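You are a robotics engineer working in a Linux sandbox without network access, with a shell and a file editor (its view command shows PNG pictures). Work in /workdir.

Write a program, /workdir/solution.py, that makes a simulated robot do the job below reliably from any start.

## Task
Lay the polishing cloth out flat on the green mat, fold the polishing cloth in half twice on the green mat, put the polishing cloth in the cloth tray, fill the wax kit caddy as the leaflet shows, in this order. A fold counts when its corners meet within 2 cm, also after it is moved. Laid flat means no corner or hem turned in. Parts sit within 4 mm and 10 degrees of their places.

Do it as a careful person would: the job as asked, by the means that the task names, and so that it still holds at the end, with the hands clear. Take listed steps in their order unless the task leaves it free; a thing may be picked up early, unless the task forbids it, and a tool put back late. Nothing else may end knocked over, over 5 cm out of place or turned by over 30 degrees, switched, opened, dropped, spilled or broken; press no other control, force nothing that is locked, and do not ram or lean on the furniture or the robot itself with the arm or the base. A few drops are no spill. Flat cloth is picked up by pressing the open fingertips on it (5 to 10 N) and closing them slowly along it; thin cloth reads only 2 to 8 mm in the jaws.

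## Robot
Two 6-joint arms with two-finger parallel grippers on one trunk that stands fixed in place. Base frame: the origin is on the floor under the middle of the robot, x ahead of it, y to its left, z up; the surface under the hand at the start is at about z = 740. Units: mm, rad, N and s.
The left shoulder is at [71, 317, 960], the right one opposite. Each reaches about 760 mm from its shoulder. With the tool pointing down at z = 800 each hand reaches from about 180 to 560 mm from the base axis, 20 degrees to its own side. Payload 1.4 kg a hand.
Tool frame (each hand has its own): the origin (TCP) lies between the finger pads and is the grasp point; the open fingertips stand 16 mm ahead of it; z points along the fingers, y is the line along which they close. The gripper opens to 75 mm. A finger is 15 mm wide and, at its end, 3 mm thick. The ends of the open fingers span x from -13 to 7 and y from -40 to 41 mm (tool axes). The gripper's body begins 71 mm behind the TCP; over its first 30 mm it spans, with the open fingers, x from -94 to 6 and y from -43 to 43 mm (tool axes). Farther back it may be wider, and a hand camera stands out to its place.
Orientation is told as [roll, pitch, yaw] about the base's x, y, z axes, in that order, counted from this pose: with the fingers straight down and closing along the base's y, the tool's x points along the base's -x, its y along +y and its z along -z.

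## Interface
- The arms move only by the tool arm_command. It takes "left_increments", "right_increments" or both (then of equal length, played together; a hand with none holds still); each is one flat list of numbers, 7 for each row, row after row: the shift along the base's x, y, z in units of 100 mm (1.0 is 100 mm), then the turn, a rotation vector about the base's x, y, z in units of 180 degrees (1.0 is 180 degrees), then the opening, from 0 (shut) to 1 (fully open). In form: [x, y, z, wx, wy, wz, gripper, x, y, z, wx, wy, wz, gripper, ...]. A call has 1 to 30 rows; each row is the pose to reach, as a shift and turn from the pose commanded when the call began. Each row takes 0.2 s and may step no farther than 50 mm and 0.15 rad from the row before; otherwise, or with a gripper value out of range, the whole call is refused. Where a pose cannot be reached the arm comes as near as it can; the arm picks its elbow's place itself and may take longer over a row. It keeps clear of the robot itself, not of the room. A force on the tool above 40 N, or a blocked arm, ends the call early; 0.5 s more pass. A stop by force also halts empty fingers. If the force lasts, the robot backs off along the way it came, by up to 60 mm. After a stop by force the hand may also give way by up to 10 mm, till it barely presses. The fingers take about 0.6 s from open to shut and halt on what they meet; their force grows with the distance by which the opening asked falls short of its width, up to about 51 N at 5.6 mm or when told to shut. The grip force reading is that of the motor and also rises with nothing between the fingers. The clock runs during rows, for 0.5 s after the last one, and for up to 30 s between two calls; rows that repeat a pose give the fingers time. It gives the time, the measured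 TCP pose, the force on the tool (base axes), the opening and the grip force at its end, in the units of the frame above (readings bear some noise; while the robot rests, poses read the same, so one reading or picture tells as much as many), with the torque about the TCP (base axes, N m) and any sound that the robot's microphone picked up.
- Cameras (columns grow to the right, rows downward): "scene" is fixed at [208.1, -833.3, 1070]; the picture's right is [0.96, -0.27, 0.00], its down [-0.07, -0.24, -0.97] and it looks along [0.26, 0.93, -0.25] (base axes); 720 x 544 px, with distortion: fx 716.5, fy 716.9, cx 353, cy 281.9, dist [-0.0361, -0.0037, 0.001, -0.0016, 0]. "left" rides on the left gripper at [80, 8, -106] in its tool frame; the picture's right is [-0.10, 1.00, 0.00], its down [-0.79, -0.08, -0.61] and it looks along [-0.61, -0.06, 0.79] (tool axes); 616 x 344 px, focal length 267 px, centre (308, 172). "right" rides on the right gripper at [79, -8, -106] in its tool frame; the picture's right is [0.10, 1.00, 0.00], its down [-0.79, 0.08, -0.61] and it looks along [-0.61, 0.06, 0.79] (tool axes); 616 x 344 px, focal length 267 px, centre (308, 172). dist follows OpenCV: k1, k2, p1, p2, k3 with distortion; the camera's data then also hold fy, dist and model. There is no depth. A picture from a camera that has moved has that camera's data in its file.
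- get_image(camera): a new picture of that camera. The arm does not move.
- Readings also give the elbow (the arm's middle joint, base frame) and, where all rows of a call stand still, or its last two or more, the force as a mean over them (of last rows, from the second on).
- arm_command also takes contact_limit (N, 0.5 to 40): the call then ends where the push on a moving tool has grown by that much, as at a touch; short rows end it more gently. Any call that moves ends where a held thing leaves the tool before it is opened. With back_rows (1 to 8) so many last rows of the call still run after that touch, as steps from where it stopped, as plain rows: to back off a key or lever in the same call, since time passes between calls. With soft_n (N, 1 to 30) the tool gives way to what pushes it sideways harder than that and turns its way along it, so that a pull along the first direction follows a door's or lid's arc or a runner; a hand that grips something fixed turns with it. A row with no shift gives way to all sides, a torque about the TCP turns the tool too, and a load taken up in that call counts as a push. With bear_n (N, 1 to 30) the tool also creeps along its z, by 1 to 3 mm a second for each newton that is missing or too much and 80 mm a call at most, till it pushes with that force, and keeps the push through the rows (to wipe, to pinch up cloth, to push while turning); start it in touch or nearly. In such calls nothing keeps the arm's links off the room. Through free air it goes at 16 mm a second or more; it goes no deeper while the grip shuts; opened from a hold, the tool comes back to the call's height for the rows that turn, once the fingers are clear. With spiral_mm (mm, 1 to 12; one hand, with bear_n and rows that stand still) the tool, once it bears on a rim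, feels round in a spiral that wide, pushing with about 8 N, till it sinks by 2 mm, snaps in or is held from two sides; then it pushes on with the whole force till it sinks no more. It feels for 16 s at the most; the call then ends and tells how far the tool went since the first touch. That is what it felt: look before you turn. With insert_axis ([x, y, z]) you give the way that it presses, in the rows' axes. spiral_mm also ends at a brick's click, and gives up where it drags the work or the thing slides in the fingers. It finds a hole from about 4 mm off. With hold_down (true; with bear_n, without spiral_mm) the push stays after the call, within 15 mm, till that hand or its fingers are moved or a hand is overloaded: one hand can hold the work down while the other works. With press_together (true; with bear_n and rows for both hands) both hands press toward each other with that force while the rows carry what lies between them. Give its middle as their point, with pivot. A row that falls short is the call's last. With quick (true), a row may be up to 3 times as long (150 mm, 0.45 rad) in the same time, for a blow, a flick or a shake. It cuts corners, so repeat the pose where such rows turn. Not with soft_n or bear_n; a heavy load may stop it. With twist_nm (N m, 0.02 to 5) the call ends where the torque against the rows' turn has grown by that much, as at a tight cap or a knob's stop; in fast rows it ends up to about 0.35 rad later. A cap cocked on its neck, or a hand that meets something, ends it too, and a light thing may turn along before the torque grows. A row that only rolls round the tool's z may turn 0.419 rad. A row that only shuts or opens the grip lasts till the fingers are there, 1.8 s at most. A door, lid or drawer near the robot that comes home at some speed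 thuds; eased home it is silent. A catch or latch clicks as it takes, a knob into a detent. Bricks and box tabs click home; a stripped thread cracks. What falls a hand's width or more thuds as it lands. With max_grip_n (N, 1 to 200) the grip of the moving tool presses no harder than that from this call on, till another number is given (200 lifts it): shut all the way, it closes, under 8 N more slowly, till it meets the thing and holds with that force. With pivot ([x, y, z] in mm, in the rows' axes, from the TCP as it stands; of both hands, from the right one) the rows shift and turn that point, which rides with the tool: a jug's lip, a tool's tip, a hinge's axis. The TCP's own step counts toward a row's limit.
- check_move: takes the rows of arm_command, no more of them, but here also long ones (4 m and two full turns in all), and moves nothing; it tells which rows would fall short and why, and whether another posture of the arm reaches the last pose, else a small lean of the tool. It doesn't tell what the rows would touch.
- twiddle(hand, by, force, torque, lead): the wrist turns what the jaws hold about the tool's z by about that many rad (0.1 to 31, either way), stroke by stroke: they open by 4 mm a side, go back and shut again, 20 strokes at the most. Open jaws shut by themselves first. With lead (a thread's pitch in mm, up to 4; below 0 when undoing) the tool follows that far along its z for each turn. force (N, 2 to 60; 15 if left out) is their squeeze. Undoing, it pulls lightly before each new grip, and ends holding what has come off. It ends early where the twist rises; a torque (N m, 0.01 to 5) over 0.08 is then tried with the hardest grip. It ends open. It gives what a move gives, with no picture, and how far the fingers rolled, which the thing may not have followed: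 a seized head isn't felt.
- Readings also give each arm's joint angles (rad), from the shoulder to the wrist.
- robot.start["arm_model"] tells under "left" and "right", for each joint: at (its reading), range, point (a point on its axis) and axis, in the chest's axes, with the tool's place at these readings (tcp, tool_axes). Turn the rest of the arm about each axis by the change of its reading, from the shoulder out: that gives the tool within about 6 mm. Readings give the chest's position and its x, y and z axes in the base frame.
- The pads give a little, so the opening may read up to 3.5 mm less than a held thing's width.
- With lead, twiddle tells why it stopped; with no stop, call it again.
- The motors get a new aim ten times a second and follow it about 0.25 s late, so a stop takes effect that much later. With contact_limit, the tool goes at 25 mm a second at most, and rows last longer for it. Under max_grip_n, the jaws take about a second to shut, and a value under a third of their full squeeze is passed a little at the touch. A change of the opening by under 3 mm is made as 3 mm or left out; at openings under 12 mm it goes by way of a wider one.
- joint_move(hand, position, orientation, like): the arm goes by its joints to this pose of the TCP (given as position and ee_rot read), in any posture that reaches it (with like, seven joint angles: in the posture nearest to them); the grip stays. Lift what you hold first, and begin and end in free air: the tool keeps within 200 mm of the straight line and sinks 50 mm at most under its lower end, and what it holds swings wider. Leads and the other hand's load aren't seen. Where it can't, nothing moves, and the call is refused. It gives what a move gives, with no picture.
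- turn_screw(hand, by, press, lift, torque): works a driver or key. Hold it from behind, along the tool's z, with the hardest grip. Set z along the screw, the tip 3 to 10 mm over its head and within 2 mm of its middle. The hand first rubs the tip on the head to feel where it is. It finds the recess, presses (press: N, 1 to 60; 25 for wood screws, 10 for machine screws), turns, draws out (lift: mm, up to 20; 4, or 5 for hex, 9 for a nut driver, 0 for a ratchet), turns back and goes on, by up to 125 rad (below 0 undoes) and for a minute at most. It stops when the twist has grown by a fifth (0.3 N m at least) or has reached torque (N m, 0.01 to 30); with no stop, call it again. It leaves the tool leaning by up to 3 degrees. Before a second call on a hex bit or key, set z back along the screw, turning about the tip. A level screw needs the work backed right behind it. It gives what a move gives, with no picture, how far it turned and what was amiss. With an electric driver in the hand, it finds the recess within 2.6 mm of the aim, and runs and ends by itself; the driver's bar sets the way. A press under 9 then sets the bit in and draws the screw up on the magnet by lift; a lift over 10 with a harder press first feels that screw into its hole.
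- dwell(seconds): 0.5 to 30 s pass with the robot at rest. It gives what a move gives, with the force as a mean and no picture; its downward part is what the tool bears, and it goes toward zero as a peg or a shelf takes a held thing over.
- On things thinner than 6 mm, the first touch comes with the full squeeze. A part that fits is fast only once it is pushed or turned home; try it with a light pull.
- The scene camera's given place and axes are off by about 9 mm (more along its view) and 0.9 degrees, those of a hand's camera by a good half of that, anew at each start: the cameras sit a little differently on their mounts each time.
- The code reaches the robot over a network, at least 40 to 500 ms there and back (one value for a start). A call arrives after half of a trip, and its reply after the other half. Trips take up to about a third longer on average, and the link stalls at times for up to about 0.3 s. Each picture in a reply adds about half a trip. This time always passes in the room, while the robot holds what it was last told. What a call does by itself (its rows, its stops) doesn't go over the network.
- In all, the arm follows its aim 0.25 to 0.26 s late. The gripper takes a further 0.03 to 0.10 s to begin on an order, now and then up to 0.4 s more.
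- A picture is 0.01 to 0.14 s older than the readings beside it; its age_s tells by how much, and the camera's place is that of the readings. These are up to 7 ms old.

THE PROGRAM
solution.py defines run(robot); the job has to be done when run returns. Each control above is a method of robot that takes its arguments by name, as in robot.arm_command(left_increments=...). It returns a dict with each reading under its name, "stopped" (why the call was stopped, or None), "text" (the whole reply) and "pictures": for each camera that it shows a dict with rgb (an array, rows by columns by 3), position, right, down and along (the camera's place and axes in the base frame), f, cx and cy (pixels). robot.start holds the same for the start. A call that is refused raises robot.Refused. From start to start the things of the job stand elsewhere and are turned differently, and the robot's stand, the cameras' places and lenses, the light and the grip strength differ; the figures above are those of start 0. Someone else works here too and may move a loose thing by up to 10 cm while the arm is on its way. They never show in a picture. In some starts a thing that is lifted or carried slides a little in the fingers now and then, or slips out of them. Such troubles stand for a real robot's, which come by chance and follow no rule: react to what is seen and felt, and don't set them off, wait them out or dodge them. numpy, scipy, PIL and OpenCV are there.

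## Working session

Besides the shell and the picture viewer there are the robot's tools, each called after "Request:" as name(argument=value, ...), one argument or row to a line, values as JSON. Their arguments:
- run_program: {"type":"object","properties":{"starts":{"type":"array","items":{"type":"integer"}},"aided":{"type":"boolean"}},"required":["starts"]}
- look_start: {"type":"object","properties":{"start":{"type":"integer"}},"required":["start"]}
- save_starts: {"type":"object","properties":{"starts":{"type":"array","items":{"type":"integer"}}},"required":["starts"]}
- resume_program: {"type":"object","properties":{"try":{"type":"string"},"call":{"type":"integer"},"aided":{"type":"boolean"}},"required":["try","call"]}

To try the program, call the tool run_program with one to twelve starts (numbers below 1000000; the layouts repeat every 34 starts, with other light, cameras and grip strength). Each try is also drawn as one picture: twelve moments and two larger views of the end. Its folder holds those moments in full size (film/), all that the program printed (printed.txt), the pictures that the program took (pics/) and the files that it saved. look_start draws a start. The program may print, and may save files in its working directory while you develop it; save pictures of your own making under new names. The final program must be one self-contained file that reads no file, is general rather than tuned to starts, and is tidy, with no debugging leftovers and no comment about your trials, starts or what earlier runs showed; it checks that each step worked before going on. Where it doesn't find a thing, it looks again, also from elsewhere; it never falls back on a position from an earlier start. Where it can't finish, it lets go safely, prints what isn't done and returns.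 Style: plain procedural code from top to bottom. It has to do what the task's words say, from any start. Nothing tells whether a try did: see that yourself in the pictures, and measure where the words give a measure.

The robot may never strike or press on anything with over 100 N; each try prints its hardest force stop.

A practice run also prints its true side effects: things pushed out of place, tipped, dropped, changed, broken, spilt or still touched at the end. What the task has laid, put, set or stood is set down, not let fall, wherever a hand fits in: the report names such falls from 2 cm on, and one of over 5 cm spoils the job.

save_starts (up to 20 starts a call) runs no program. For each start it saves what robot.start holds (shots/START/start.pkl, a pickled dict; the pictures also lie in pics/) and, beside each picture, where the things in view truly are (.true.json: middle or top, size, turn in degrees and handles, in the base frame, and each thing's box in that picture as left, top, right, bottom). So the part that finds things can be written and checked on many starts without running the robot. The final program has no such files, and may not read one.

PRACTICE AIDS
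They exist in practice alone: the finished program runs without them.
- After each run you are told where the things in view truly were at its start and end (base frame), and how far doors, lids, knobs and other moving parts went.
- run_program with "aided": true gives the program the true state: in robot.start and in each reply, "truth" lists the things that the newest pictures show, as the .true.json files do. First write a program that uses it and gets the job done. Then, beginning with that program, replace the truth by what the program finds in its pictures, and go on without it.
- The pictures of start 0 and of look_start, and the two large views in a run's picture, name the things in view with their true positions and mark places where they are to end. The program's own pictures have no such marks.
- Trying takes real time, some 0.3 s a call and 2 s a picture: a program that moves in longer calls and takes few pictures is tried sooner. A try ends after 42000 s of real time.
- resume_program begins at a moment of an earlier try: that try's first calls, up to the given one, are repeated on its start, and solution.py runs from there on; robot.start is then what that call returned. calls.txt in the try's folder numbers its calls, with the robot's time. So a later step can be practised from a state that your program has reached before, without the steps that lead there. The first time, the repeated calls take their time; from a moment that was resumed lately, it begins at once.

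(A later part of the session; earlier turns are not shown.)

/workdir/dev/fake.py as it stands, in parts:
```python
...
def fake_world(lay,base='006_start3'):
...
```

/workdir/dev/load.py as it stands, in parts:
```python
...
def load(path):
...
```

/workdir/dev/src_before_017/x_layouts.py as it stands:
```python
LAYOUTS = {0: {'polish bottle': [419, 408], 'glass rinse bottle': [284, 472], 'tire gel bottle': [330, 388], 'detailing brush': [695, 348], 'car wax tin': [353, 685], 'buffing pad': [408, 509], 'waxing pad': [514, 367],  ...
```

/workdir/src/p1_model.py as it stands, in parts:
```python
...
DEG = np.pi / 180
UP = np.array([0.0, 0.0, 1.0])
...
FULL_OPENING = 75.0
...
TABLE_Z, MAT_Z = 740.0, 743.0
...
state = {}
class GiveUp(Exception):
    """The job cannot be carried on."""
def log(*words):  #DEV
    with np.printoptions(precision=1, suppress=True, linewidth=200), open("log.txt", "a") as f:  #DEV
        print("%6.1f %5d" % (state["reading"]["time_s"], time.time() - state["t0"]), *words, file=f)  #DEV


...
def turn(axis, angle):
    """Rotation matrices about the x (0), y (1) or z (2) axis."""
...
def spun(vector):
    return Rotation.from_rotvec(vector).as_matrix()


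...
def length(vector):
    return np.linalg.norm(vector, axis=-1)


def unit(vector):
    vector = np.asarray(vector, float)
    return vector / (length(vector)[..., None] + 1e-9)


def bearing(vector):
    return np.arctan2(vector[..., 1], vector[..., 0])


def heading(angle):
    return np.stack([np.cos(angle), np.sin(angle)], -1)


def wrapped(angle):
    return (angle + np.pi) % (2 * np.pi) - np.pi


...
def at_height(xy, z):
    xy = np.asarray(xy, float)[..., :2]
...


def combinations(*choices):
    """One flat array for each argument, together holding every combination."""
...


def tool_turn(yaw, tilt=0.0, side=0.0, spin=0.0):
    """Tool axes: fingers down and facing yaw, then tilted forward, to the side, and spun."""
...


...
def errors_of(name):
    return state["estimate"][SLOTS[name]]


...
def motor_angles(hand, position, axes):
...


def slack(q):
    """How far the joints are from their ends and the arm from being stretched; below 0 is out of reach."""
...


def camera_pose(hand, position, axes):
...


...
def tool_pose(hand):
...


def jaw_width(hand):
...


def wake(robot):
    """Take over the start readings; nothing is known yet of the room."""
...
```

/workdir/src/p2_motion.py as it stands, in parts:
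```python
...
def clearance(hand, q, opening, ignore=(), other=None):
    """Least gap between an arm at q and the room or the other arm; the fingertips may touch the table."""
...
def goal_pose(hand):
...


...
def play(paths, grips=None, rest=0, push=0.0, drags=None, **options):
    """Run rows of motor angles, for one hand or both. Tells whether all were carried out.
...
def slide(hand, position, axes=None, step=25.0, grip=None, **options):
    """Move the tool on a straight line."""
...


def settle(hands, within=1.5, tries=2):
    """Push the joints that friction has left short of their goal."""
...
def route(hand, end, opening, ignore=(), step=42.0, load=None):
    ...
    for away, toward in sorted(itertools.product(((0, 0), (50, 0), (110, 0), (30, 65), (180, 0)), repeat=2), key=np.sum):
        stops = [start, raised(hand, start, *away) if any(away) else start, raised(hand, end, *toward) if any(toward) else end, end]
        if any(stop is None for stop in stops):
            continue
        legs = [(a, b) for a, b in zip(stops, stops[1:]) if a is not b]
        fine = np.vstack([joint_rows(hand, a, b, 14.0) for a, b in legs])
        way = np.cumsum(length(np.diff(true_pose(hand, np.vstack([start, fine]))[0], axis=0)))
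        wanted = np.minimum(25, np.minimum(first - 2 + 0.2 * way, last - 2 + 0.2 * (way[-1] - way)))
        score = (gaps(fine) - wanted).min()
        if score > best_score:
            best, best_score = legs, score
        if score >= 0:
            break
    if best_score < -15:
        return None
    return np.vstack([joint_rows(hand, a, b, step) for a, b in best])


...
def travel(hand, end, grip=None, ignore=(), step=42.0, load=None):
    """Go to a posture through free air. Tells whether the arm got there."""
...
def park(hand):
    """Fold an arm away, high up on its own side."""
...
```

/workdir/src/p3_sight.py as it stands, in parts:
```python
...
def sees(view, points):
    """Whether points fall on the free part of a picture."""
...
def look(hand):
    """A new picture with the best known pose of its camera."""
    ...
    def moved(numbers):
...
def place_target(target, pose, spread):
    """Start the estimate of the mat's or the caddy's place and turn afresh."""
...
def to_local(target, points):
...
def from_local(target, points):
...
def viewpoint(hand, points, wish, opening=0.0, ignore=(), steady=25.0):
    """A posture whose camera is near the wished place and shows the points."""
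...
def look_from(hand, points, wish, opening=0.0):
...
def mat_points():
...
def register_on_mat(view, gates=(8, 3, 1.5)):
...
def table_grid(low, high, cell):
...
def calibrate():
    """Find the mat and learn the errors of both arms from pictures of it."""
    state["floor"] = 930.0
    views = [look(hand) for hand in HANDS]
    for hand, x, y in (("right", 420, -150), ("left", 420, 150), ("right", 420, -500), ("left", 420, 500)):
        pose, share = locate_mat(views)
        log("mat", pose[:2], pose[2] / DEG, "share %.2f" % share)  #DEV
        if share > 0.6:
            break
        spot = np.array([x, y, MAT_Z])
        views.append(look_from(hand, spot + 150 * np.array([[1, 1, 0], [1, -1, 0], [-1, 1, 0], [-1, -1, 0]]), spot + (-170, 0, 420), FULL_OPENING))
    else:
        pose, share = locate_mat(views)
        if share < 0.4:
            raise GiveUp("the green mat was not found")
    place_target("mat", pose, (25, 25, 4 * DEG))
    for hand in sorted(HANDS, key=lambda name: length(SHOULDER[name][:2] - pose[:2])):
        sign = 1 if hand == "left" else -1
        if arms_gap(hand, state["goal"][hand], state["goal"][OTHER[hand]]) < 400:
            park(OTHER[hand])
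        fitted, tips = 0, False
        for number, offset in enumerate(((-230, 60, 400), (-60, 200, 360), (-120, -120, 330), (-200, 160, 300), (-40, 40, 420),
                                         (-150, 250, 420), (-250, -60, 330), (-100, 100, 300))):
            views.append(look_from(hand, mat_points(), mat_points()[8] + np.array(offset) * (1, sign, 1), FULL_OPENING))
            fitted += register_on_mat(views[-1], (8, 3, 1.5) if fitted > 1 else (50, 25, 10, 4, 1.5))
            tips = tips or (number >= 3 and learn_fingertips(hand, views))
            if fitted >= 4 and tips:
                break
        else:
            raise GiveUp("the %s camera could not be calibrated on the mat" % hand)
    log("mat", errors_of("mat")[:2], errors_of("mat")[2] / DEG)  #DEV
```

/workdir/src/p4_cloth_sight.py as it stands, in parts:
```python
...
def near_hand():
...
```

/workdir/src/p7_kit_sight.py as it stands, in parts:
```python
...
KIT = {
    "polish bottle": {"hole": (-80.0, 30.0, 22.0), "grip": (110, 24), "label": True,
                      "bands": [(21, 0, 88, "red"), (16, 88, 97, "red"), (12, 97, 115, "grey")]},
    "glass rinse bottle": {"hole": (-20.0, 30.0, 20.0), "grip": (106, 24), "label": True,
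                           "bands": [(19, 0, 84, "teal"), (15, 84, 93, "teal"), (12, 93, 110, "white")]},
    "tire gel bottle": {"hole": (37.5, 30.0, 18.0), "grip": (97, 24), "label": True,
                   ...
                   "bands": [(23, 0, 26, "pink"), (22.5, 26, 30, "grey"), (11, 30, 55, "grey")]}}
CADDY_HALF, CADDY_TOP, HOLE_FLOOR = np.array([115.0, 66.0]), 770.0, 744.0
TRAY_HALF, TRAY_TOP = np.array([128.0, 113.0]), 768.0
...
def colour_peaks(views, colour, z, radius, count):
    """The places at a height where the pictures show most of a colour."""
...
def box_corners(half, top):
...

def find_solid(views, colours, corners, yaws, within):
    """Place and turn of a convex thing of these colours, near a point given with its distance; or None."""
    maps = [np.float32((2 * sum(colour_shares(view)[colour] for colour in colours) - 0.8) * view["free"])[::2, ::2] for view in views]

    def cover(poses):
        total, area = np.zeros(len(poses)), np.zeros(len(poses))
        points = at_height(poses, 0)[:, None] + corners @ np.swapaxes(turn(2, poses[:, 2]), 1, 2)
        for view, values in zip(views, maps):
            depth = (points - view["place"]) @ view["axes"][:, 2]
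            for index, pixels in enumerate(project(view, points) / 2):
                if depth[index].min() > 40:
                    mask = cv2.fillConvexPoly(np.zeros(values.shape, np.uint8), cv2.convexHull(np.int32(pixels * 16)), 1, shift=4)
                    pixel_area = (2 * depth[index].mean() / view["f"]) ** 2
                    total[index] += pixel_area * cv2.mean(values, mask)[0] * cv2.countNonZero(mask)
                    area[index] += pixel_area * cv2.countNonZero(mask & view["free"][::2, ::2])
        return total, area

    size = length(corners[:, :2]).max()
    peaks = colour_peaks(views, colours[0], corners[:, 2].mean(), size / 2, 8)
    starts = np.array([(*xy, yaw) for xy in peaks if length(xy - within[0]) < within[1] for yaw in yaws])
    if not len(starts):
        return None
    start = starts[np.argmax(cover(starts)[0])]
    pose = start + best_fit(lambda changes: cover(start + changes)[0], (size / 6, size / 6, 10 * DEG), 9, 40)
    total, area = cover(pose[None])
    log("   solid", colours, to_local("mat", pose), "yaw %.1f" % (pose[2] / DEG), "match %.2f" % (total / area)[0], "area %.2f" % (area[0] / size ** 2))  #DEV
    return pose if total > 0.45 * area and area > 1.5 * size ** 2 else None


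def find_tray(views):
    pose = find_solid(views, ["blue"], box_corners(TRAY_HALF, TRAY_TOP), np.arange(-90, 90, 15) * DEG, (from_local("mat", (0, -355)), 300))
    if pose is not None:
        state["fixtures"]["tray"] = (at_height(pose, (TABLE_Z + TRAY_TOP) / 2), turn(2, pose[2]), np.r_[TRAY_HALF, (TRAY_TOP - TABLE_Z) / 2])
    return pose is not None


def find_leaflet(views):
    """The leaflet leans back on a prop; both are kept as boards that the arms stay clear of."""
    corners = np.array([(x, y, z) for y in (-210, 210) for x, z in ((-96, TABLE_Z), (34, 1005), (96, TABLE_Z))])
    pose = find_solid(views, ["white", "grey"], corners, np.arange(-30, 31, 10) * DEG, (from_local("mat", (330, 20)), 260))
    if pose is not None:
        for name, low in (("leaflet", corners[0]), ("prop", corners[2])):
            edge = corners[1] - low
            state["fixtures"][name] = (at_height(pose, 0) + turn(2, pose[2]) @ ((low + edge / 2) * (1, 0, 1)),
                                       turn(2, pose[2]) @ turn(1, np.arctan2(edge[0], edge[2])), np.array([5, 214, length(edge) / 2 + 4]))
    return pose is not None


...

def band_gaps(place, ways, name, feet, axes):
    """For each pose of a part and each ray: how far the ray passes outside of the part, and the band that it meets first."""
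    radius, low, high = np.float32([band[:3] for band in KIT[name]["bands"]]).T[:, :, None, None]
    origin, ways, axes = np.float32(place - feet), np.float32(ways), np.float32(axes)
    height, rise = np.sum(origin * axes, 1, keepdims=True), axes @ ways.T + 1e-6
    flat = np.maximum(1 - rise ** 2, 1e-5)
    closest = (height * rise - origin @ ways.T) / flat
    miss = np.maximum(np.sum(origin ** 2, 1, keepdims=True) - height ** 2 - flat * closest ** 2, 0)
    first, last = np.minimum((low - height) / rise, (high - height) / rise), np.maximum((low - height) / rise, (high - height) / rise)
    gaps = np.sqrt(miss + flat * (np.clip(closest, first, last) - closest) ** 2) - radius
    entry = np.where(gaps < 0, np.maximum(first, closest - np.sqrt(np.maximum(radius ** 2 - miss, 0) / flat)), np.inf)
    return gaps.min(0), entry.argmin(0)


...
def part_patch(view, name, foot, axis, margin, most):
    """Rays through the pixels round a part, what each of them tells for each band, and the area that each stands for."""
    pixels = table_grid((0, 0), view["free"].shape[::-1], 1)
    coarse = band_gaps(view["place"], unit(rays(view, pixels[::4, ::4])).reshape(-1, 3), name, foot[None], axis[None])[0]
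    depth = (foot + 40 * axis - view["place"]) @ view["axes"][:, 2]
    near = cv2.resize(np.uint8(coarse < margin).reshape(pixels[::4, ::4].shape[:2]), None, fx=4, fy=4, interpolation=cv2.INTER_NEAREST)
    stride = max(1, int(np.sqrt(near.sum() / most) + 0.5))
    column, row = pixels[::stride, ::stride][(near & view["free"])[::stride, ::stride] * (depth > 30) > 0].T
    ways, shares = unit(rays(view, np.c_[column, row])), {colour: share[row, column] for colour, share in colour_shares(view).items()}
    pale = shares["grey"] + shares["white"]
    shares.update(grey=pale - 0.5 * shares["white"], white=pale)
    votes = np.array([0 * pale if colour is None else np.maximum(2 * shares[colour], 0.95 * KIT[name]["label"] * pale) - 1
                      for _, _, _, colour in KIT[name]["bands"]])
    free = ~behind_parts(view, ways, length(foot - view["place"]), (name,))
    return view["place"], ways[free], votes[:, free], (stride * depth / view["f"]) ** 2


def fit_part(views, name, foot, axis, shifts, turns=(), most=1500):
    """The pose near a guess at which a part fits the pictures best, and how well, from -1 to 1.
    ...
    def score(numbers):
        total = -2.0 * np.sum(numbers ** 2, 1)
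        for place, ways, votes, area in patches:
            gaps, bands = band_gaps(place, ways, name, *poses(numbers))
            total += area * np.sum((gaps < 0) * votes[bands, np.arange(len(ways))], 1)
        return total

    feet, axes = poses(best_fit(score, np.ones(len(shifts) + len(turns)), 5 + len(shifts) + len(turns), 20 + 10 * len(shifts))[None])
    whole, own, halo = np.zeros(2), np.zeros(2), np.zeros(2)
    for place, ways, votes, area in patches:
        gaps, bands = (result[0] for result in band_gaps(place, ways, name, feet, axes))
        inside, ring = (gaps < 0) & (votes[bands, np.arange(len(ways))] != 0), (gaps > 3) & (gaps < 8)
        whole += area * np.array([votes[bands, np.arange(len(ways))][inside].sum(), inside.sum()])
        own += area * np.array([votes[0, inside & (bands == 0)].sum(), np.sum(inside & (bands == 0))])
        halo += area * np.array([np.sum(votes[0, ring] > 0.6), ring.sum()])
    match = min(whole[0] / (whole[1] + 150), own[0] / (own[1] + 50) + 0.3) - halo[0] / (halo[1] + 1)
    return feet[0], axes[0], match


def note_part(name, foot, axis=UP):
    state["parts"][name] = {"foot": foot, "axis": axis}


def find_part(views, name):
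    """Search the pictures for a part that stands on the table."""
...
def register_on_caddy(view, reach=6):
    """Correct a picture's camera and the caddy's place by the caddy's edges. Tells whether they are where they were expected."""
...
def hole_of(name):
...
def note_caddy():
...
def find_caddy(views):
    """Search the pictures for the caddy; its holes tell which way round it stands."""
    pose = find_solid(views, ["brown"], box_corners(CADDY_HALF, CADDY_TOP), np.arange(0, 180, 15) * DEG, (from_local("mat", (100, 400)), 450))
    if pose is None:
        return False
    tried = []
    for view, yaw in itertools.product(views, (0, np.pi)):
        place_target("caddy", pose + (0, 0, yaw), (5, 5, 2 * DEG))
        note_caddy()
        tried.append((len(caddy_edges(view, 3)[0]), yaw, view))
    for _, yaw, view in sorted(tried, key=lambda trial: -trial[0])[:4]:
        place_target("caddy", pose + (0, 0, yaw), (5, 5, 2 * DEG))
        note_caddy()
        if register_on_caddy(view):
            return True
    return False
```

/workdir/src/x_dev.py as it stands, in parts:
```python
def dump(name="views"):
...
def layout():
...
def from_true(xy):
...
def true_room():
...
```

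```bash
cd /workdir; python3 - <<'E'
p='/workdir/src/p7_kit_sight.py'; s=open(p).read()
def rep(a,b):
    global s
    assert a in s, a
    s=s.replace(a,b)
rep('''def find_solid(views, colours, corners, yaws, within):
    """Place and turn of a convex thing of these colours, near a point given with its distance; or None."""''','''def find_solid(views, colours, corners, places, yaws):
    """Place and turn of a convex thing of these colours, searched from some places and turns on; or None."""''')
rep('''    size = length(corners[:, :2]).max()
    peaks = colour_peaks(views, colours[0], corners[:, 2].mean(), size / 2, 8)
    starts = np.array([(*xy, yaw) for xy in peaks if length(xy - within[0]) < within[1] for yaw in yaws])
    if not len(starts):''','''    size, starts = length(corners[:, :2]).max(), np.array([(*xy, yaw + errors_of("mat")[2]) for xy in places for yaw in yaws])
    if not len(starts):''')
rep('''np.arange(-90, 90, 15) * DEG, (from_local("mat", (0, -355)), 300))''','''colour_peaks(views, "blue", TRAY_TOP, 90, 3), np.arange(-30, 31, 15) * DEG)''')
rep('''np.arange(-30, 31, 10) * DEG, (from_local("mat", (330, 20)), 260))''','''from_local("mat", table_grid((300, -150), (451, 201), 50).reshape(-1, 2)), np.array([-15, 0, 15]) * DEG)''')
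rep('''np.arange(0, 180, 15) * DEG, (from_local("mat", (100, 400)), 450))''','''colour_peaks(views, "brown", CADDY_TOP, 66, 6), np.arange(0, 180, 15) * DEG)''')
rep('''def band_gaps(''','''def bands_of(name):
    """The bands of a part, without what is sunk into the caddy."""
    sunk = CADDY_TOP - HOLE_FLOOR if name in state["seated"] else 0
    return [(radius, max(low, sunk), high, colour) for radius, low, high, colour in KIT[name]["bands"] if high > sunk]


def band_gaps(''')
rep('''[band[:3] for band in KIT[name]["bands"]]''','''[band[:3] for band in bands_of(name)]''')
rep('''for _, _, _, colour in KIT[name]["bands"]])''','''for _, _, _, colour in bands_of(name)])''')
old=s[s.index('    whole, own, halo = np.zeros(2)'):s.index('    return feet[0], axes[0], match')]
rep(old,'''    whole, own, halo = np.zeros(2), np.zeros(2), np.zeros(2)
    for place, ways, votes, area in patches:
        gaps, bands = (result[0] for result in band_gaps(place, ways, name, feet, axes))
        inside, ring = (gaps < 0) * votes[bands, np.arange(len(ways))], (gaps > 3) & (gaps < 8)
        whole += area * np.sum([inside, np.abs(inside)], 1)
        own += area * np.sum([inside, np.abs(inside)] * (bands == 0), 1)
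        halo += area * np.sum([ring & (votes[0] > 0.6), ring], 1)
    match = min(whole[0] / (whole[1] + 150), own[0] / (own[1] + 50) + 0.3) - halo[0] / (halo[1] + 1)
''')
rep('''def note_part(name, foot, axis=UP):
    state["parts"][name] = {"foot": foot, "axis": axis}
''','''def note_part(name, foot, axis=UP):
    state["parts"][name] = {"foot": foot, "axis": axis}
    if name == "detailing brush" and "stand" not in state["fixtures"]:
        state["fixtures"]["stand"] = (at_height(foot, TABLE_Z + 15), np.eye(3), np.array([32, 32, 15.0]))
''')
s+='''
def survey_kit(names, caddy, middle, half):
    """Look over a patch of the table till these parts, and the caddy if asked for, are found. Gives what is still missing."""
    points = middle + table_grid(-half, half + 1, 40).reshape(-1, 2)
    views, shown, missing = [], np.zeros(len(points)), [name for name in SEARCH_ORDER if name in names] + ["caddy"] * caddy
    state["floor"] = 960.0
    for number in range(9):
        wanted = points[shown == shown.min()]
        wanted = wanted[length(wanted - wanted[np.argmax(length(wanted - middle))]) < 380]
        aside = 110 * heading(np.pi + 2.4 * (number // 3))
        views.append(look_from("left", np.vstack([at_height(wanted, z) for z in (TABLE_Z, 840)]), at_height(wanted.mean(0) + aside, 1170), FULL_OPENING))
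        register_on_mat(views[-1])
        shown += (sees(views[-1], at_height(points, TABLE_Z)) & sees(views[-1], at_height(points, 840))) + 0.3 * (length(points[:, None] - wanted).min(1) == 0)
        if np.mean(shown >= 1) > 0.85 or number >= 3:
            missing = [name for name in missing if not (find_caddy(views[-5:]) if name == "caddy" else find_part(views[-5:], name))]
        if not missing:
            break
    return missing


def survey_room(views):
    """Find the leaflet, the tray and the kit, so that the arms can keep clear of them."""
    behind = at_height(from_local("mat", table_grid((250, -250), (351, 251), 100).reshape(-1, 2)), 870)
    for back in (0, 80, 160):
        if find_leaflet(views):
            break
        views.append(look_from(near_hand(), behind, mat_points()[8] + (-100 - back, 0, 420), FULL_OPENING))
    else:
        raise GiveUp("the leaflet was not found")
    survey_tray()
    park("right")
    missing = survey_kit(KIT, True, from_local("mat", (65, 380)), np.array([240, 260]))
    log("MISSING", missing)  #DEV


def survey_tray():
    views, middle = [], at_height(from_local("mat", (0, -355)), TRAY_TOP)
    for reach, back in ((140, 60), (200, 130), (260, 0)):
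        views.append(look_from("right", middle + box_corners((reach, reach), TRAY_TOP) * (1, 1, 0), middle + (-back, 0, 420), FULL_OPENING))
        register_on_mat(views[-1])
        if find_tray(views):
            return
    raise GiveUp("the cloth tray was not found")

'''
rep('''CADDY_HALF, CADDY_TOP,''','''SEARCH_ORDER = ("polish bottle", "glass rinse bottle", "detailing brush", "car wax tin", "tire gel bottle", "waxing pad", "buffing pad")
CADDY_HALF, CADDY_TOP,''')
open(p,'w').write(s)
p='/workdir/src/p3_sight.py'; s=open(p).read()
rep('''    """Find the mat and learn the errors of both arms from pictures of it."""''','''    """Find the mat and learn the errors of both arms from pictures of it. Gives the later ones of them."""''')
rep('''    place_target("mat", pose, (25, 25, 4 * DEG))
''','''    place_target("mat", pose, (25, 25, 4 * DEG))
    sharp = []
''')
rep('''            if fitted >= 4 and tips:
                break''','''            if fitted >= 4 and tips:
                sharp += views[-3:]
                break''')
s=s.rstrip('\n')+'\n    return sharp\n\n'
open(p,'w').write(s)
p='/workdir/src/p2_motion.py'; s=open(p).read()
rep('''        score = (gaps(fine) - wanted).min()
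        if score > best_score:''','''        gap = gaps(fine)
        score = (gap - wanted).min()
        if score > best_score and gap.min() > min(first, last, 6) - 5:''')
open(p,'w').write(s)
E
cat > src/p8_kit.py <<'E'
# ---------------------------------------------------------------- filling the caddy

GRIP_POINT = np.array([-3.0, 0.0, 6.0])
GRIP_FORCE, HOVER, LIFT = 25.0, 60.0, 56.0


def onto(first, second):
    """The least turn that takes one direction to another."""
    return spun(unit(np.cross(first, second)) * np.arccos(np.clip(first @ second, -1, 1)))


def grip_costs(name, positions, axes, opening):
    """What it costs to bring the open hand to these poses along its axis, and to hold the part straight above them."""
    width, cost = KIT[name]["grip"][1], 0.0
    for back, rise, jaws in ((0, 0, opening), (HOVER / 2, 0, opening), (HOVER, 0, opening), (0, LIFT / 2, width), (0, LIFT, width)):
        q = motor_angles("left", positions - back * axes[..., 2] + rise * UP, axes)
        spare, gap = slack(q), np.zeros(len(q))
        usable = (spare > 0) & np.isfinite(cost)
        gap[usable] = clearance("left", q[usable], jaws, (name,))
        cost = cost + np.where(gap > 2, (np.maximum(16 - gap, 0) / 5) ** 2 + (np.maximum(0.15 - spare, 0) / 0.1) ** 2, np.inf)
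    return cost + np.nan_to_num(q[:, 4] ** 2 + 0.2 * q[:, 5] ** 2)


def best_seat(name, foot, axis):
    """Tool axes for setting a part into its hole when its foot and axis lie so in the tool's frame, and their cost."""
    level = tool_turn(0.0, np.arctan2(-axis[0], -axis[2]))
    axes = turn(2, np.arange(0, 360, 10) * DEG) @ onto(level @ axis, UP) @ level
    cost = grip_costs(name, at_height(hole_of(name), HOLE_FLOOR) - axes @ foot, axes, KIT[name]["grip"][1] + 12)
    return axes[np.argmin(cost)], cost.min()


def best_grip(name):
    """The pose in which to take a part so that it can also be set into its hole; or None."""
    part, (height, width) = state["parts"][name], KIT[name]["grip"]
    options = []
    for tilt in np.arange(-30, 81, 10) * DEG:
        axes = onto(UP, part["axis"]) @ tool_turn(np.arange(0, 360, 10) * DEG, tilt)
        positions = part["foot"] + height * part["axis"] - axes @ GRIP_POINT
        cost, axis = grip_costs(name, positions, axes, min(width + 22, FULL_OPENING)), tool_turn(0.0, tilt)[2]
        if np.isfinite(cost.min()):
            total = cost.min() + best_seat(name, GRIP_POINT - height * axis, axis)[1] + ((tilt - 8 * DEG) / (20 * DEG)) ** 2
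            options.append((total, positions[np.argmin(cost)], axes[np.argmin(cost)]))
    total, position, axes = min(options, key=lambda option: option[0], default=(np.inf, None, None))
    log("GRIP", name, "cost %.1f" % total, None if axes is None else ("tilt", int(np.arcsin(-axes[:, 0] @ part["axis"]) / DEG), "clear", int(clearance("left", motor_angles("left", position, axes), width + 22, (name,)))))  #DEV
    return (position, axes) if np.isfinite(total) else None


def in_jaws(name):
    return abs(jaw_width("left") - KIT[name]["grip"][1]) < 8


def take_part(name):
    """Go over a part, look where it is now, grip it and lift it. Gives its foot and axis in the tool's frame; or None."""
    opening = min(KIT[name]["grip"][1] + 22, FULL_OPENING)
    for _ in range(3):
        grip, part = best_grip(name), state["parts"][name]
        if grip is None or not travel("left", motor_angles("left", grip[0] - HOVER * grip[1][:, 2], grip[1]), opening):
            return None
        foot, axis, match = fit_part([look("left")], name, part["foot"], part["axis"], 6 * np.eye(3)[:2], [(1 - part["axis"][2]) * 0.1 * UP])
        log("SEEN", name, "match %.2f" % match, "shift", foot - part["foot"])  #DEV
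        if match < 0.45:
            return None
        note_part(name, foot, axis)
        if length(foot - part["foot"]) < 7:
            break
    axes = onto(part["axis"], axis) @ grip[1]
    position = foot + KIT[name]["grip"][0] * axis - axes @ GRIP_POINT
    slide("left", position - 25 * axes[:, 2], axes, 18)
    slide("left", position, axes, 10)
    settle(["left"])
    reached, reached_axes = tool_pose("left")
    play({}, {"left": 0.0}, rest=5, max_grip_n=GRIP_FORCE)
    look("left")  #DEV
    log("GRIPPED", name, "width", jaw_width("left"), "force", state["reading"]["left_grip_force"], "off", (reached - position) @ axes)  #DEV
    if in_jaws(name) and slide("left", position + LIFT * UP, axes, 10) and in_jaws(name):
        return (foot - reached) @ reached_axes * (1, 0, 1), axis @ reached_axes
    play({}, {"left": opening}, rest=2)
    slide("left", goal_pose("left")[0] - HOVER * axes[:, 2] * (goal_pose("left")[0][2] < position[2] + 20))
    return None


def held_points(name, foot, axis):
    """Points on a held part, in the tool's frame."""
    rim = at_height(heading(np.arange(8) * np.pi / 4), 0) @ onto(UP, axis).T
    radius, top = max(band[0] for band in KIT[name]["bands"]), KIT[name]["grip"][0]
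    return np.vstack([foot + height * axis + radius * rim for height in np.arange(0, top, 25)] + [foot])


def see_held(view, name, foot, axis):
    """How a held part lies in the tool's frame now; it may have slid in the fingers."""
    tool = view["axes"] @ camera_pose("left", np.zeros(3), np.eye(3))[1].T
    position = view["place"] - camera_pose("left", np.zeros(3), tool)[0]
    ahead = np.cross((0, 1, 0), axis)
    for scale in (1, 3):
        seen_foot, seen_axis, match = fit_part([view], name, position + tool @ foot, tool @ axis,
                                               np.array([3 * scale * axis, 2 * scale * ahead, (0, 1, 0)]) @ tool.T,
                                               np.array([(0, 3 * scale, 0), ahead]) @ tool.T * DEG)
        log("HELD", name, "match %.2f" % match, "foot shift", (seen_foot - position) @ tool - foot, "along %.1f" % (((seen_foot - position) @ tool - foot) @ axis), "turn", np.cross(axis, seen_axis @ tool) / DEG)  #DEV
        if match > 0.6:
            foot, axis = (seen_foot - position) @ tool, seen_axis @ tool
            break
    note_part(name, position + tool @ foot, tool @ axis)
    return foot, axis


def foot_height(foot):
    position, axes = tool_pose("left")
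    return (position + axes @ foot)[2]


def wobble(name, spot, axes, foot, lean):
    """Lean a part round about its foot, as far as there is room, so that the foot finds its way into the hole."""
    turns, shares = np.linspace(0, 2.5 * np.pi, 16), np.array([0, 0.3, 0.55, 0.8, 1])
    leant = spun(at_height(lean * shares[:, None, None] * heading(turns), 0).reshape(-1, 3)).reshape(5, 16, 3, 3) @ axes
    q = motor_angles("left", spot - leant @ foot, leant)
    free = (slack(q) > 0) & (clearance("left", q, KIT[name]["grip"][1], (name,)) > 2)
    rows = q[np.maximum(np.cumprod(free, 0).sum(0) - 1, 0), np.arange(16)]
    log("WOBBLE", name, np.cumprod(free, 0).sum(0) - 1)  #DEV
    return play({"left": np.vstack([(q[0, 0] + rows[0]) / 2, rows, (q[0, 0] + rows[-1]) / 2, q[0, 0]])})


def sink_part(name, axes, foot, aside):
    """Lower a part into its hole with a light push. Tells whether it has come down on the hole's floor."""
    hole, lean = hole_of(name) + aside, np.clip(2.4 / KIT[name]["hole"][2], 7 * DEG, 11 * DEG)
    slide("left", at_height(hole, CADDY_TOP + 8) - axes @ foot, axes, 10)
    settle(["left"], 1.0)
    for depth, within, share in ((CADDY_TOP - 11, 6, 1.0), (HOLE_FLOOR - 5, 8, 0.3)):
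        spot = at_height(hole, depth)
        log("BEFORE", name, "foot off", to_local("caddy", tool_pose("left")[0] + tool_pose("left")[1] @ foot) - KIT[name]["hole"][:2], "z %.1f" % foot_height(foot))  #DEV
        if not slide("left", spot - axes @ foot, axes, 5):
            return False
        log("DOWN", name, "foot off", to_local("caddy", tool_pose("left")[0] + tool_pose("left")[1] @ foot) - KIT[name]["hole"][:2], "z %.1f" % foot_height(foot))  #DEV
        if foot_height(foot) > depth + within and not wobble(name, spot, axes, foot, share * lean):
            return False
        log("AFTER", name, "foot off", to_local("caddy", tool_pose("left")[0] + tool_pose("left")[1] @ foot) - KIT[name]["hole"][:2], "z %.1f" % foot_height(foot))  #DEV
        if foot_height(foot) > depth + within + 2:
            return False
    return True


def seat_part(name, foot, axis):
    """Carry a held part over its hole, look at both, set it in and let go. Tells whether that worked."""
    trusted = False
    for aside in np.array([(0, 0), (0, 0), (4, 0), (-4, 0), (0, 4), (0, -4)]):
        axes, cost = best_seat(name, foot, axis)
        over = motor_angles("left", at_height(hole_of(name), HOLE_FLOOR + LIFT) - axes @ foot, axes)
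        if not np.isfinite(cost) or not travel("left", over, 0.0, (name,), 30, held_points(name, foot, axis)) or not in_jaws(name):
            return False
        view = look("left")
        foot, seen_axis = see_held(view, name, foot, axis)
        axes, axis = onto(axes @ seen_axis, UP) @ axes, seen_axis
        if not register_on_caddy(view) and not trusted:
            slide("left", goal_pose("left")[0] + 10 * UP)
            trusted = look_for_caddy(name, foot, axis)
            continue
        if sink_part(name, axes, foot, aside):
            position, axes = tool_pose("left")
            slide("left", at_height(position, goal_pose("left")[0][2] + 3), axes)
            play({}, {"left": KIT[name]["grip"][1] + 12.0}, rest=3)
            slide("left", position - HOVER * axes[:, 2], axes, 14)
            state["seated"].append(name)
            note_caddy()
            return True
        if not in_jaws(name):
            return False
        slide("left", at_height(hole_of(name), HOLE_FLOOR + LIFT) - axes @ foot, axes, 12)
    return False


def look_for_caddy(name, foot, axis):
    """Look at the caddy from high up, with a part in the hand, and search for it if it has been moved."""
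    views, points = [], at_height(from_local("caddy", box_corners(CADDY_HALF, CADDY_TOP)[:, :2]), CADDY_TOP)
    state["floor"] = 1030.0
    for wish in ((-150, 0, 400), (-80, 120, 400), (-80, -120, 400)):
        q = viewpoint("left", points, points.mean(0) + wish, jaw_width("left"), (name,))
        if q is not None and travel("left", q, 0.0, (name,), 30, held_points(name, foot, axis)):
            views.append(look("left"))
            see_held(views[-1], name, foot, axis)
            if register_on_caddy(views[-1]) or find_caddy(views):
                return True
    return False


def is_seated(view, name):
    """Whether a picture shows a part standing on the floor of its hole."""
    floor = at_height(hole_of(name), HOLE_FLOOR)
    foot, _, match = fit_part([view], name, floor, UP, np.diag([1.5, 1.5, 8.0]))
    log("SEATED", name, "match %.2f" % match, "off", foot - floor)  #DEV
    return match > 0.3 and length(foot - floor) < 12


def fill_caddy():
    park("right")
    for name in KIT:
        for _ in range(3):
            if name not in state["parts"]:
                break
            held = take_part(name)
            if held is not None and seat_part(name, *held):
                view = look("left")
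                register_on_caddy(view)
                is_seated(view, name)
                break
            log("FAILED", name, state.get("stopped"), jaw_width("left"))  #DEV
            if held is not None and in_jaws(name):
                raise GiveUp("the %s does not go into its hole" % name)
            survey_kit([name], False, state["parts"][name]["foot"][:2], np.array([120, 120]))

E
cat > dev/e21.py <<'E'
def run(robot):
    wake(robot)
    try:
        views = calibrate()
        state["fixtures"]["heap"] = (at_height(errors_of("mat"), 775), np.eye(3), np.array([110, 130, 35.0]))
        survey_room(views)
        for name, part in state["parts"].items():
            log("FOUND", name, part["foot"][:2] - from_true(LAYOUTS[layout()][name]))
        fill_caddy()
        park("left")
    except GiveUp as e:
        log("GIVEUP", e)
        print(e)
    finally:
        dump()
E
cd dev; ./mk.sh dev/e21.py; cat > t27.py <<'E'
# planner dry run for the caddy in all layouts
from fake import *
import sys
out=[]
S.log=lambda *w: out.append(w)
for lay in [int(a) for a in sys.argv[1:]]:
    load('006_start3'); fake_world.__globals__['true_room']=lambda:None
    fake_world(lay); state['seated']=[]; true_room(); L=LAYOUTS[lay]
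    state['fixtures'].pop('leaflet')
    place_target('caddy',(*L['wax kit caddy'],L['caddy yaw']*DEG),(1,1,.01)); note_caddy()
    line=[]; t=time.time()
    for name in KIT:
        out.clear(); g=best_grip(name)
        if g is None: line.append(name[:3]+' NONE %d'%length(state['parts'][name]['foot'][:2]-(60,300)))
        else:
            pos,axes=g; p=state['parts'][name]; foot,axis=(p['foot']-pos)@axes,UP@axes
            a=travel('left',motor_angles('left',pos-HOVER*axes[:,2],axes),46); slide('left',pos,axes); slide('left',pos+LIFT*UP,axes,grip=0)
            ax,c=best_seat(name,foot,axis); os.environ['W']=str(KIT[name]['grip'][1])
            b=travel('left',motor_angles('left',at_height(hole_of(name),800)-ax@foot,ax),0.,(name,),30,held_points(name,foot,axis))
            q=motor_angles('left',at_height(hole_of(name),744)-ax@foot,ax); gap=clearance('left',q,KIT[name]['grip'][1]+12,(name,))
            P=at_height(hole_of(name),744)-ax@foot-HOVER*ax[:,2]; slide('left',P,ax) if b else None
            line.append(f"{name[:3]} {out[0][2][5:]} t{out[0][3][1]} g{out[0][3][3]}/{gap:.0f}"+('' if a else ' NOROUTE1')+('' if b else ' NOROUTE2'))
        state['seated'].append(name); note_caddy()
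    print(lay,' | '.join(line),'%.0fs'%(time.time()-t),flush=True)
E
(python3 t27.py $(seq 0 16) > /tmp/a.txt 2>&1 & python3 t27.py $(seq 17 33) > /tmp/b.txt 2>&1; wait); cat /tmp/a.txt /tmp/b.txt
```

```text
0 pol 0.4 t20 g68/72 | gla 1.3 t29 g20/26 | tir 3.1 t39 g60/16 | det 11.7 t50 g39/7 | car 13.4 t20 g83/4 | buf 7.1 t39 g55/7 | wax NONE 458 5s
1 pol 1.5 t29 g57/71 | gla 1.5 t29 g80/19 | tir 6.9 t59 g14/17 | det 8.3 t59 g10/15 | car 5.7 t20 g68/4 | buf 2.1 t20 g40/9 | wax 2.1 t20 g69/9 6s
2 pol 2.6 t39 g44/71 | gla 1.2 t29 g51/34 | tir 0.3 t10 g54/29 | det 0.4 t20 g51/26 | car 11.4 t39 g39/3 | buf 2.1 t20 g59/9 | wax 0.8 t0 g34/12 7s
3 pol 6.9 t59 g26/56 | gla 1.2 t29 g63/16 | tir 1.3 t29 g61/15 | det 3.1 t39 g50/14 | car 11.5 t20 g29/4 | buf 11.9 t29 g29/4 | wax NONE 328 5s
4 pol 0.0 t10 g73/64 | gla 0.0 t10 g74/20 | tir 0.0 t10 g50/18 | det 2.5 t29 g48/16 | car 5.8 t20 g36/4 | buf 1.5 t10 g16/11 | wax 1.2 t10 g21/11 6s
5 pol 1.2 t29 g22/71 | gla 0.4 t20 g73/20 | tir 0.3 t10 g54/18 | det 2.6 t39 g50/16 | car 4.4 t10 g26/6 | buf 1.2 t0 g31/12 | wax 1.4 t0 g93/12 5s
6 pol 0.0 t10 g39/73 | gla 0.0 t10 g22/19 | tir 0.0 t10 g48/18 | det 0.4 t20 g51/17 | car 3.5 t0 g25/7 | buf 0.8 t0 g61/12 | wax 5.8 t-29 g15/10 6s
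7 pol 6.1 t50 g66/37 | gla 1.2 t29 g77/21 | tir 0.4 t20 g50/18 | det 4.4 t50 g50/16 | car 5.7 t20 g22/4 | buf 1.4 t10 g70/11 | wax 1.2 t0 g93/12 6s
8 pol 0.1 t10 g79/73 | gla 0.4 t20 g53/19 | tir 0.4 t20 g82/16 | det 10.0 t70 g30/15 | car 5.7 t20 g71/4 | buf 3.6 t20 g80/9 | wax NONE 583 6s
9 pol 3.0 t39 g111/30 | gla 0.7 t20 g22/36 | tir 2.6 t39 g53/16 | det 11.5 t50 g35/7 | car 3.7 t0 g54/7 | buf 3.2 t20 g88/9 | wax 5.4 t39 g53/8 6s
10 pol 1.2 t29 g37/71 | gla 2.7 t39 g51/17 | tir 7.8 t50 g37/11 | det 12.5 t70 g30/10 | car 5.2 t-10 g61/7 | buf 3.3 t29 g56/9 | wax 6.6 t50 g34/9 6s
11 pol 1.2 t29 g23/48 | gla 1.2 t29 g80/19 | tir 0.4 t20 g54/18 | det 1.2 t29 g50/16 | car NONE 205 | buf NONE 363 | wax NONE 345 5s
12 pol 0.4 t20 g83/72 | gla 0.4 t20 g67/19 | tir 0.5 t20 g70/17 | det 2.6 t39 g23/16 | car 4.5 t10 g32/6 | buf 1.3 t0 g45/12 | wax 2.1 t20 g32/9 5s
13 pol 0.0 t10 g63/73 | gla 0.4 t20 g65/27 | tir 1.2 t29 g86/19 | det 3.7 t39 g50/12 | car 6.0 t10 g32/6 | buf 5.2 t39 g60/8 | wax NONE 380 5s
14 pol 2.6 t39 g66/71 | gla 1.2 t29 g56/33 | tir 0.4 t20 g98/31 | det 6.8 t59 g31/17 | car 9.4 t39 g26/3 | buf 2.1 t20 g46/9 | wax 1.2 t0 g19/12 6s
15 pol 0.0 t10 g63/73 | gla 0.1 t10 g42/24 | tir 0.4 t20 g33/21 | det 1.2 t29 g50/17 | car 3.8 t0 g17/7 | buf 1.0 t0 g63/12 | wax 2.2 t20 g88/9 6s
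16 pol 1.2 t29 g75/71 | gla 0.0 t10 g66/20 | tir 0.1 t10 g23/18 | det 0.4 t20 g51/16 | car 4.5 t10 g38/6 | buf 1.1 t0 g31/12 | wax 1.4 t0 g69/12 5s
17 pol 1.2 t29 g88/69 | gla 0.4 t20 g47/20 | tir 0.4 t20 g46/18 | det 4.5 t50 g39/15 | car 4.7 t10 g46/5 | buf 1.3 t0 g46/12 | wax 1.5 t0 g37/12 5s
18 pol 0.0 t10 g82/73 | gla 0.4 t20 g57/23 | tir 1.2 t29 g67/18 | det 2.1 t29 g50/16 | car 3.9 t0 g38/7 | buf 1.2 t0 g40/12 | wax 3.0 t20 g25/9 7s
19 pol 6.8 t59 g48/45 | gla 4.4 t50 g92/27 | tir 2.6 t39 g44/24 | det 2.6 t39 g50/18 | car 11.1 t50 g29/4 | buf 3.3 t29 g57/9 | wax 2.1 t20 g81/9 6s
20 pol 1.2 t29 g27/58 | gla 1.2 t29 g51/19 | tir 1.2 t29 g80/17 | det 7.4 t59 g24/15 | car 4.5 t10 g18/6 | buf 1.5 t0 g33/12 | wax 2.1 t20 g84/9 6s
21 pol 6.8 t59 g41/27 | gla 1.2 t29 g30/19 | tir 1.2 t29 g101/17 | det 7.0 t59 g17/15 | car 4.4 t10 g20/6 | buf 1.3 t0 g63/12 | wax 2.1 t20 g37/9 5s
22 pol 2.8 t39 g39/55 | gla 2.6 t39 g68/21 | tir 1.2 t29 g76/17 | det 2.7 t39 g50/16 | car 8.9 t39 g38/3 | buf 2.1 t20 g88/9 | wax 2.6 t20 g88/9 4s
23 pol 0.0 t10 g68/73 | gla 3.1 t39 g32/19 | tir 0.0 t10 g28/18 | det 1.2 t29 g45/15 | car 4.4 t10 g25/6 | buf 1.4 t0 g93/12 | wax 2.1 t20 g62/9 6s
24 pol 4.4 t50 g50/47 | gla 2.8 t39 g47/21 | tir 2.6 t39 g50/18 | det 2.6 t39 g50/16 | car 8.8 t39 g26/3 | buf 3.3 t29 g83/9 | wax 2.2 t20 g88/9 6s
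25 pol 2.6 t39 g56/42 | gla 7.5 t59 g13/20 | tir 1.2 t29 g72/17 | det 4.5 t50 g50/16 | car 5.4 t-10 g46/7 | buf 1.7 t10 g71/11 | wax 1.4 t0 g93/12 5s
26 pol 4.5 t50 g51/61 | gla 2.6 t39 g48/32 | tir 6.2 t50 g45/30 | det 2.6 t39 g50/26 | car 24.2 t59 g4/4 | buf 4.5 t29 g45/9 | wax 2.3 t-10 g80/12 6s
27 pol 10.8 t59 g57/45 | gla 4.8 t50 g68/23 | tir 2.7 t39 g63/20 | det 6.8 t59 g51/17 | car 10.8 t50 g29/4 | buf 4.8 t39 g60/8 | wax 3.2 t20 g88/9 6s
28 pol 0.4 t20 g71/72 | gla 0.4 t20 g54/19 | tir 0.4 t20 g58/17 | det 9.8 t70 g19/15 | car 4.4 t10 g49/6 | buf 1.3 t0 g37/12 | wax 2.1 t20 g43/9 5s
29 pol 0.7 t20 g66/72 | gla 1.2 t29 g92/16 | tir 2.7 t39 g81/16 | det 7.2 t59 g51/14 | car 17.5 t29 g37/3 | buf NONE 330 | wax NONE 287 5s
30 pol 0.4 t20 g65/69 | gla 0.5 t20 g63/19 | tir 1.2 t29 g60/16 | det 3.6 t39 g20/16 | car 4.7 t10 g47/5 | buf 1.3 t10 g60/11 | wax 2.1 t20 g77/9 6s
31 pol 0.0 t10 g23/73 | gla 1.2 t29 g28/19 | tir 0.0 t10 g76/18 | det 1.2 t29 g44/15 | car 4.5 t10 g28/5 | buf 1.4 t10 g29/11 | wax 2.1 t20 g45/9 5s
32 pol 2.6 t39 g38/71 | gla 1.2 t29 g53/32 | tir 0.4 t20 g103/30 | det 2.6 t39 g50/22 | car 9.1 t39 g18/3 | buf 2.1 t20 g26/9 | wax 0.9 t0 g53/12 5s
33 pol 0.0 t10 g25/73 | gla 0.0 t10 g71/19 | tir 0.0 t10 g19/18 | det 1.2 t29 g46/15 | car 4.4 t10 g38/6 | buf 1.3 t0 g56/12 | wax 2.2 t20 g24/9 6s
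```

```bash
cd /workdir/dev; cat > t28.py <<'E'
from fake import *
import sys
S.log=lambda *w: None
for lay in (0,3,8,11,13,29,9,10):
    load('006_start3'); fake_world.__globals__['true_room']=lambda:None
    fake_world(lay); state['seated']=[]; true_room(); L=LAYOUTS[lay]
    state['fixtures'].pop('leaflet')
    place_target('caddy',(*L['wax kit caddy'],L['caddy yaw']*DEG),(1,1,.01)); note_caddy()
    for name in KIT:
        if 'pad' in name or 'tin' in name:
            h,w=KIT[name]['grip']; hole=hole_of(name); b=bearing(hole-(60,300))
            yaw,tilt=combinations(np.arange(-180,180,5)*DEG,np.arange(-40,71,5)*DEG); axes=tool_turn(b+yaw,tilt)
            line=f"{lay} {name[:7]} dist {length(hole-(60,300)):.0f} rel yaw {wrapped(L['caddy yaw']*DEG-b)/DEG:.0f}"
            for extra,G in ((0,GRIP_POINT),(0,np.array([-1,0,10.]))):
                pos=at_height(hole,744+h+extra)-axes@G; gap=np.full(len(yaw),99.); sl=np.full(len(yaw),9.)
                for rise in (0,20,40):
                    q=motor_angles('left',pos+rise*UP,axes); sl=np.minimum(sl,slack(q)); gap=np.minimum(gap,clearance('left',q,w+10,(name,)))
                for m in (0,-0.06):
                    k=np.argmax(np.where(sl>m,gap,-99)); line+=f" | gap {gap[k]:.0f} yaw {yaw[k]/DEG:.0f} tilt {tilt[k]/DEG:.0f} sl {sl[k]:.2f}"
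            print(line)
        state['seated'].append(name); note_caddy()
E
python3 t28.py
```

```text
0 car wax dist 545 rel yaw 29 | gap 4 yaw -25 tilt 20 sl 0.11 | gap 5 yaw -105 tilt -25 sl -0.04 | gap 8 yaw 75 tilt 60 sl 0.01 | gap 9 yaw -105 tilt -25 sl -0.05
0 buffing dist 613 rel yaw 25 | gap 9 yaw 60 tilt 60 sl 0.02 | gap 9 yaw 60 tilt 60 sl 0.02 | gap 13 yaw 60 tilt 60 sl 0.02 | gap 13 yaw 60 tilt 60 sl 0.02
0 waxing  dist 680 rel yaw 23 | gap -5 yaw -25 tilt 55 sl 0.08 | gap -4 yaw -20 tilt 50 sl -0.04 | gap -4 yaw -25 tilt 55 sl 0.09 | gap -2 yaw 45 tilt 65 sl -0.05
3 car wax dist 552 rel yaw 61 | gap 4 yaw 5 tilt 20 sl 0.09 | gap 4 yaw -45 tilt 20 sl -0.06 | gap 9 yaw -35 tilt 20 sl 0.00 | gap 9 yaw -40 tilt 20 sl -0.03
3 buffing dist 592 rel yaw 55 | gap 6 yaw -5 tilt 30 sl 0.11 | gap 6 yaw -5 tilt 30 sl 0.11 | gap 7 yaw -5 tilt 30 sl 0.11 | gap 7 yaw -5 tilt 30 sl 0.11
3 waxing  dist 638 rel yaw 49 | gap -2 yaw 5 tilt 45 sl 0.22 | gap -2 yaw 5 tilt 45 sl 0.22 | gap 1 yaw 15 tilt 40 sl 0.06 | gap 1 yaw 15 tilt 40 sl 0.06
8 car wax dist 535 rel yaw 81 | gap 5 yaw 0 tilt 15 sl 0.05 | gap 5 yaw 0 tilt 15 sl 0.05 | gap 9 yaw 0 tilt 15 sl 0.03 | gap 9 yaw 0 tilt 15 sl 0.03
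8 buffing dist 552 rel yaw 73 | gap 9 yaw -25 tilt 20 sl 0.05 | gap 9 yaw -25 tilt 20 sl 0.05 | gap 14 yaw -20 tilt 20 sl 0.05 | gap 14 yaw -20 tilt 20 sl 0.05
8 waxing  dist 578 rel yaw 66 | gap 7 yaw -20 tilt 25 sl 0.02 | gap 8 yaw -25 tilt 25 sl -0.01 | gap 7 yaw -20 tilt 25 sl 0.01 | gap 8 yaw -25 tilt 25 sl -0.03
11 car wax dist 602 rel yaw 106 | gap 3 yaw 10 tilt 30 sl 0.03 | gap 3 yaw 10 tilt 30 sl 0.03 | gap 3 yaw 10 tilt 30 sl 0.02 | gap 3 yaw 10 tilt 30 sl 0.02
11 buffing dist 586 rel yaw 99 | gap 5 yaw 35 tilt 30 sl 0.03 | gap 6 yaw 40 tilt 30 sl -0.04 | gap 6 yaw 35 tilt 30 sl 0.02 | gap 8 yaw 40 tilt 30 sl -0.05
11 waxing  dist 580 rel yaw 91 | gap 8 yaw 0 tilt 25 sl 0.04 | gap 8 yaw 0 tilt 25 sl 0.04 | gap 8 yaw 0 tilt 25 sl 0.03 | gap 8 yaw 0 tilt 25 sl 0.03
13 car wax dist 509 rel yaw 41 | gap 7 yaw -85 tilt 0 sl 0.03 | gap 7 yaw -80 tilt 0 sl -0.01 | gap 11 yaw -85 tilt 0 sl 0.01 | gap 11 yaw -80 tilt 0 sl -0.04
13 buffing dist 568 rel yaw 36 | gap 12 yaw -115 tilt -30 sl 0.05 | gap 12 yaw -115 tilt -30 sl 0.05 | gap 14 yaw -120 tilt -20 sl 0.01 | gap 14 yaw -120 tilt -20 sl 0.01
13 waxing  dist 630 rel yaw 32 | gap 4 yaw 30 tilt 40 sl 0.01 | gap 4 yaw 30 tilt 40 sl 0.01 | gap 6 yaw 30 tilt 40 sl 0.01 | gap 6 yaw 30 tilt 40 sl 0.01
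29 car wax dist 583 rel yaw 69 | gap 3 yaw -25 tilt 30 sl 0.13 | gap 4 yaw -20 tilt 25 sl -0.03 | gap 3 yaw -25 tilt 30 sl 0.13 | gap 6 yaw -20 tilt 25 sl -0.05
29 buffing dist 614 rel yaw 62 | gap 3 yaw 5 tilt 35 sl 0.12 | gap 3 yaw 5 tilt 35 sl 0.12 | gap 2 yaw 5 tilt 35 sl 0.11 | gap 2 yaw 5 tilt 35 sl 0.11
29 waxing  dist 652 rel yaw 57 | gap -1 yaw 10 tilt 50 sl 0.24 | gap -1 yaw 10 tilt 50 sl 0.24 | gap -1 yaw 10 tilt 45 sl 0.14 | gap -1 yaw 10 tilt 45 sl 0.14
9 car wax dist 475 rel yaw 3 | gap 7 yaw -90 tilt -40 sl 0.13 | gap 7 yaw -85 tilt -40 sl -0.01 | gap 11 yaw -35 tilt 0 sl 0.05 | gap 11 yaw -35 tilt 0 sl 0.05
9 buffing dist 550 rel yaw 3 | gap 12 yaw -110 tilt -40 sl 0.12 | gap 12 yaw -110 tilt -40 sl 0.12 | gap 15 yaw -115 tilt -15 sl 0.05 | gap 15 yaw -115 tilt -10 sl -0.04
9 waxing  dist 624 rel yaw 3 | gap 9 yaw 10 tilt 35 sl 0.02 | gap 9 yaw 20 tilt 35 sl -0.05 | gap 13 yaw 35 tilt 40 sl 0.00 | gap 13 yaw 20 tilt 35 sl -0.05
10 car wax dist 521 rel yaw -36 | gap 7 yaw -100 tilt -40 sl 0.06 | gap 7 yaw -100 tilt -40 sl 0.06 | gap 11 yaw -100 tilt 0 sl 0.00 | gap 11 yaw -95 tilt 0 sl -0.05
10 buffing dist 584 rel yaw -32 | gap 12 yaw -120 tilt -40 sl 0.02 | gap 12 yaw -115 tilt -40 sl -0.01 | gap 14 yaw -120 tilt -30 sl 0.03 | gap 14 yaw -120 tilt -25 sl -0.04
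10 waxing  dist 648 rel yaw -28 | gap 9 yaw 0 tilt 60 sl 0.41 | gap 9 yaw 0 tilt 60 sl 0.41 | gap 13 yaw 0 tilt 60 sl 0.42 | gap 13 yaw 0 tilt 60 sl 0.42
```

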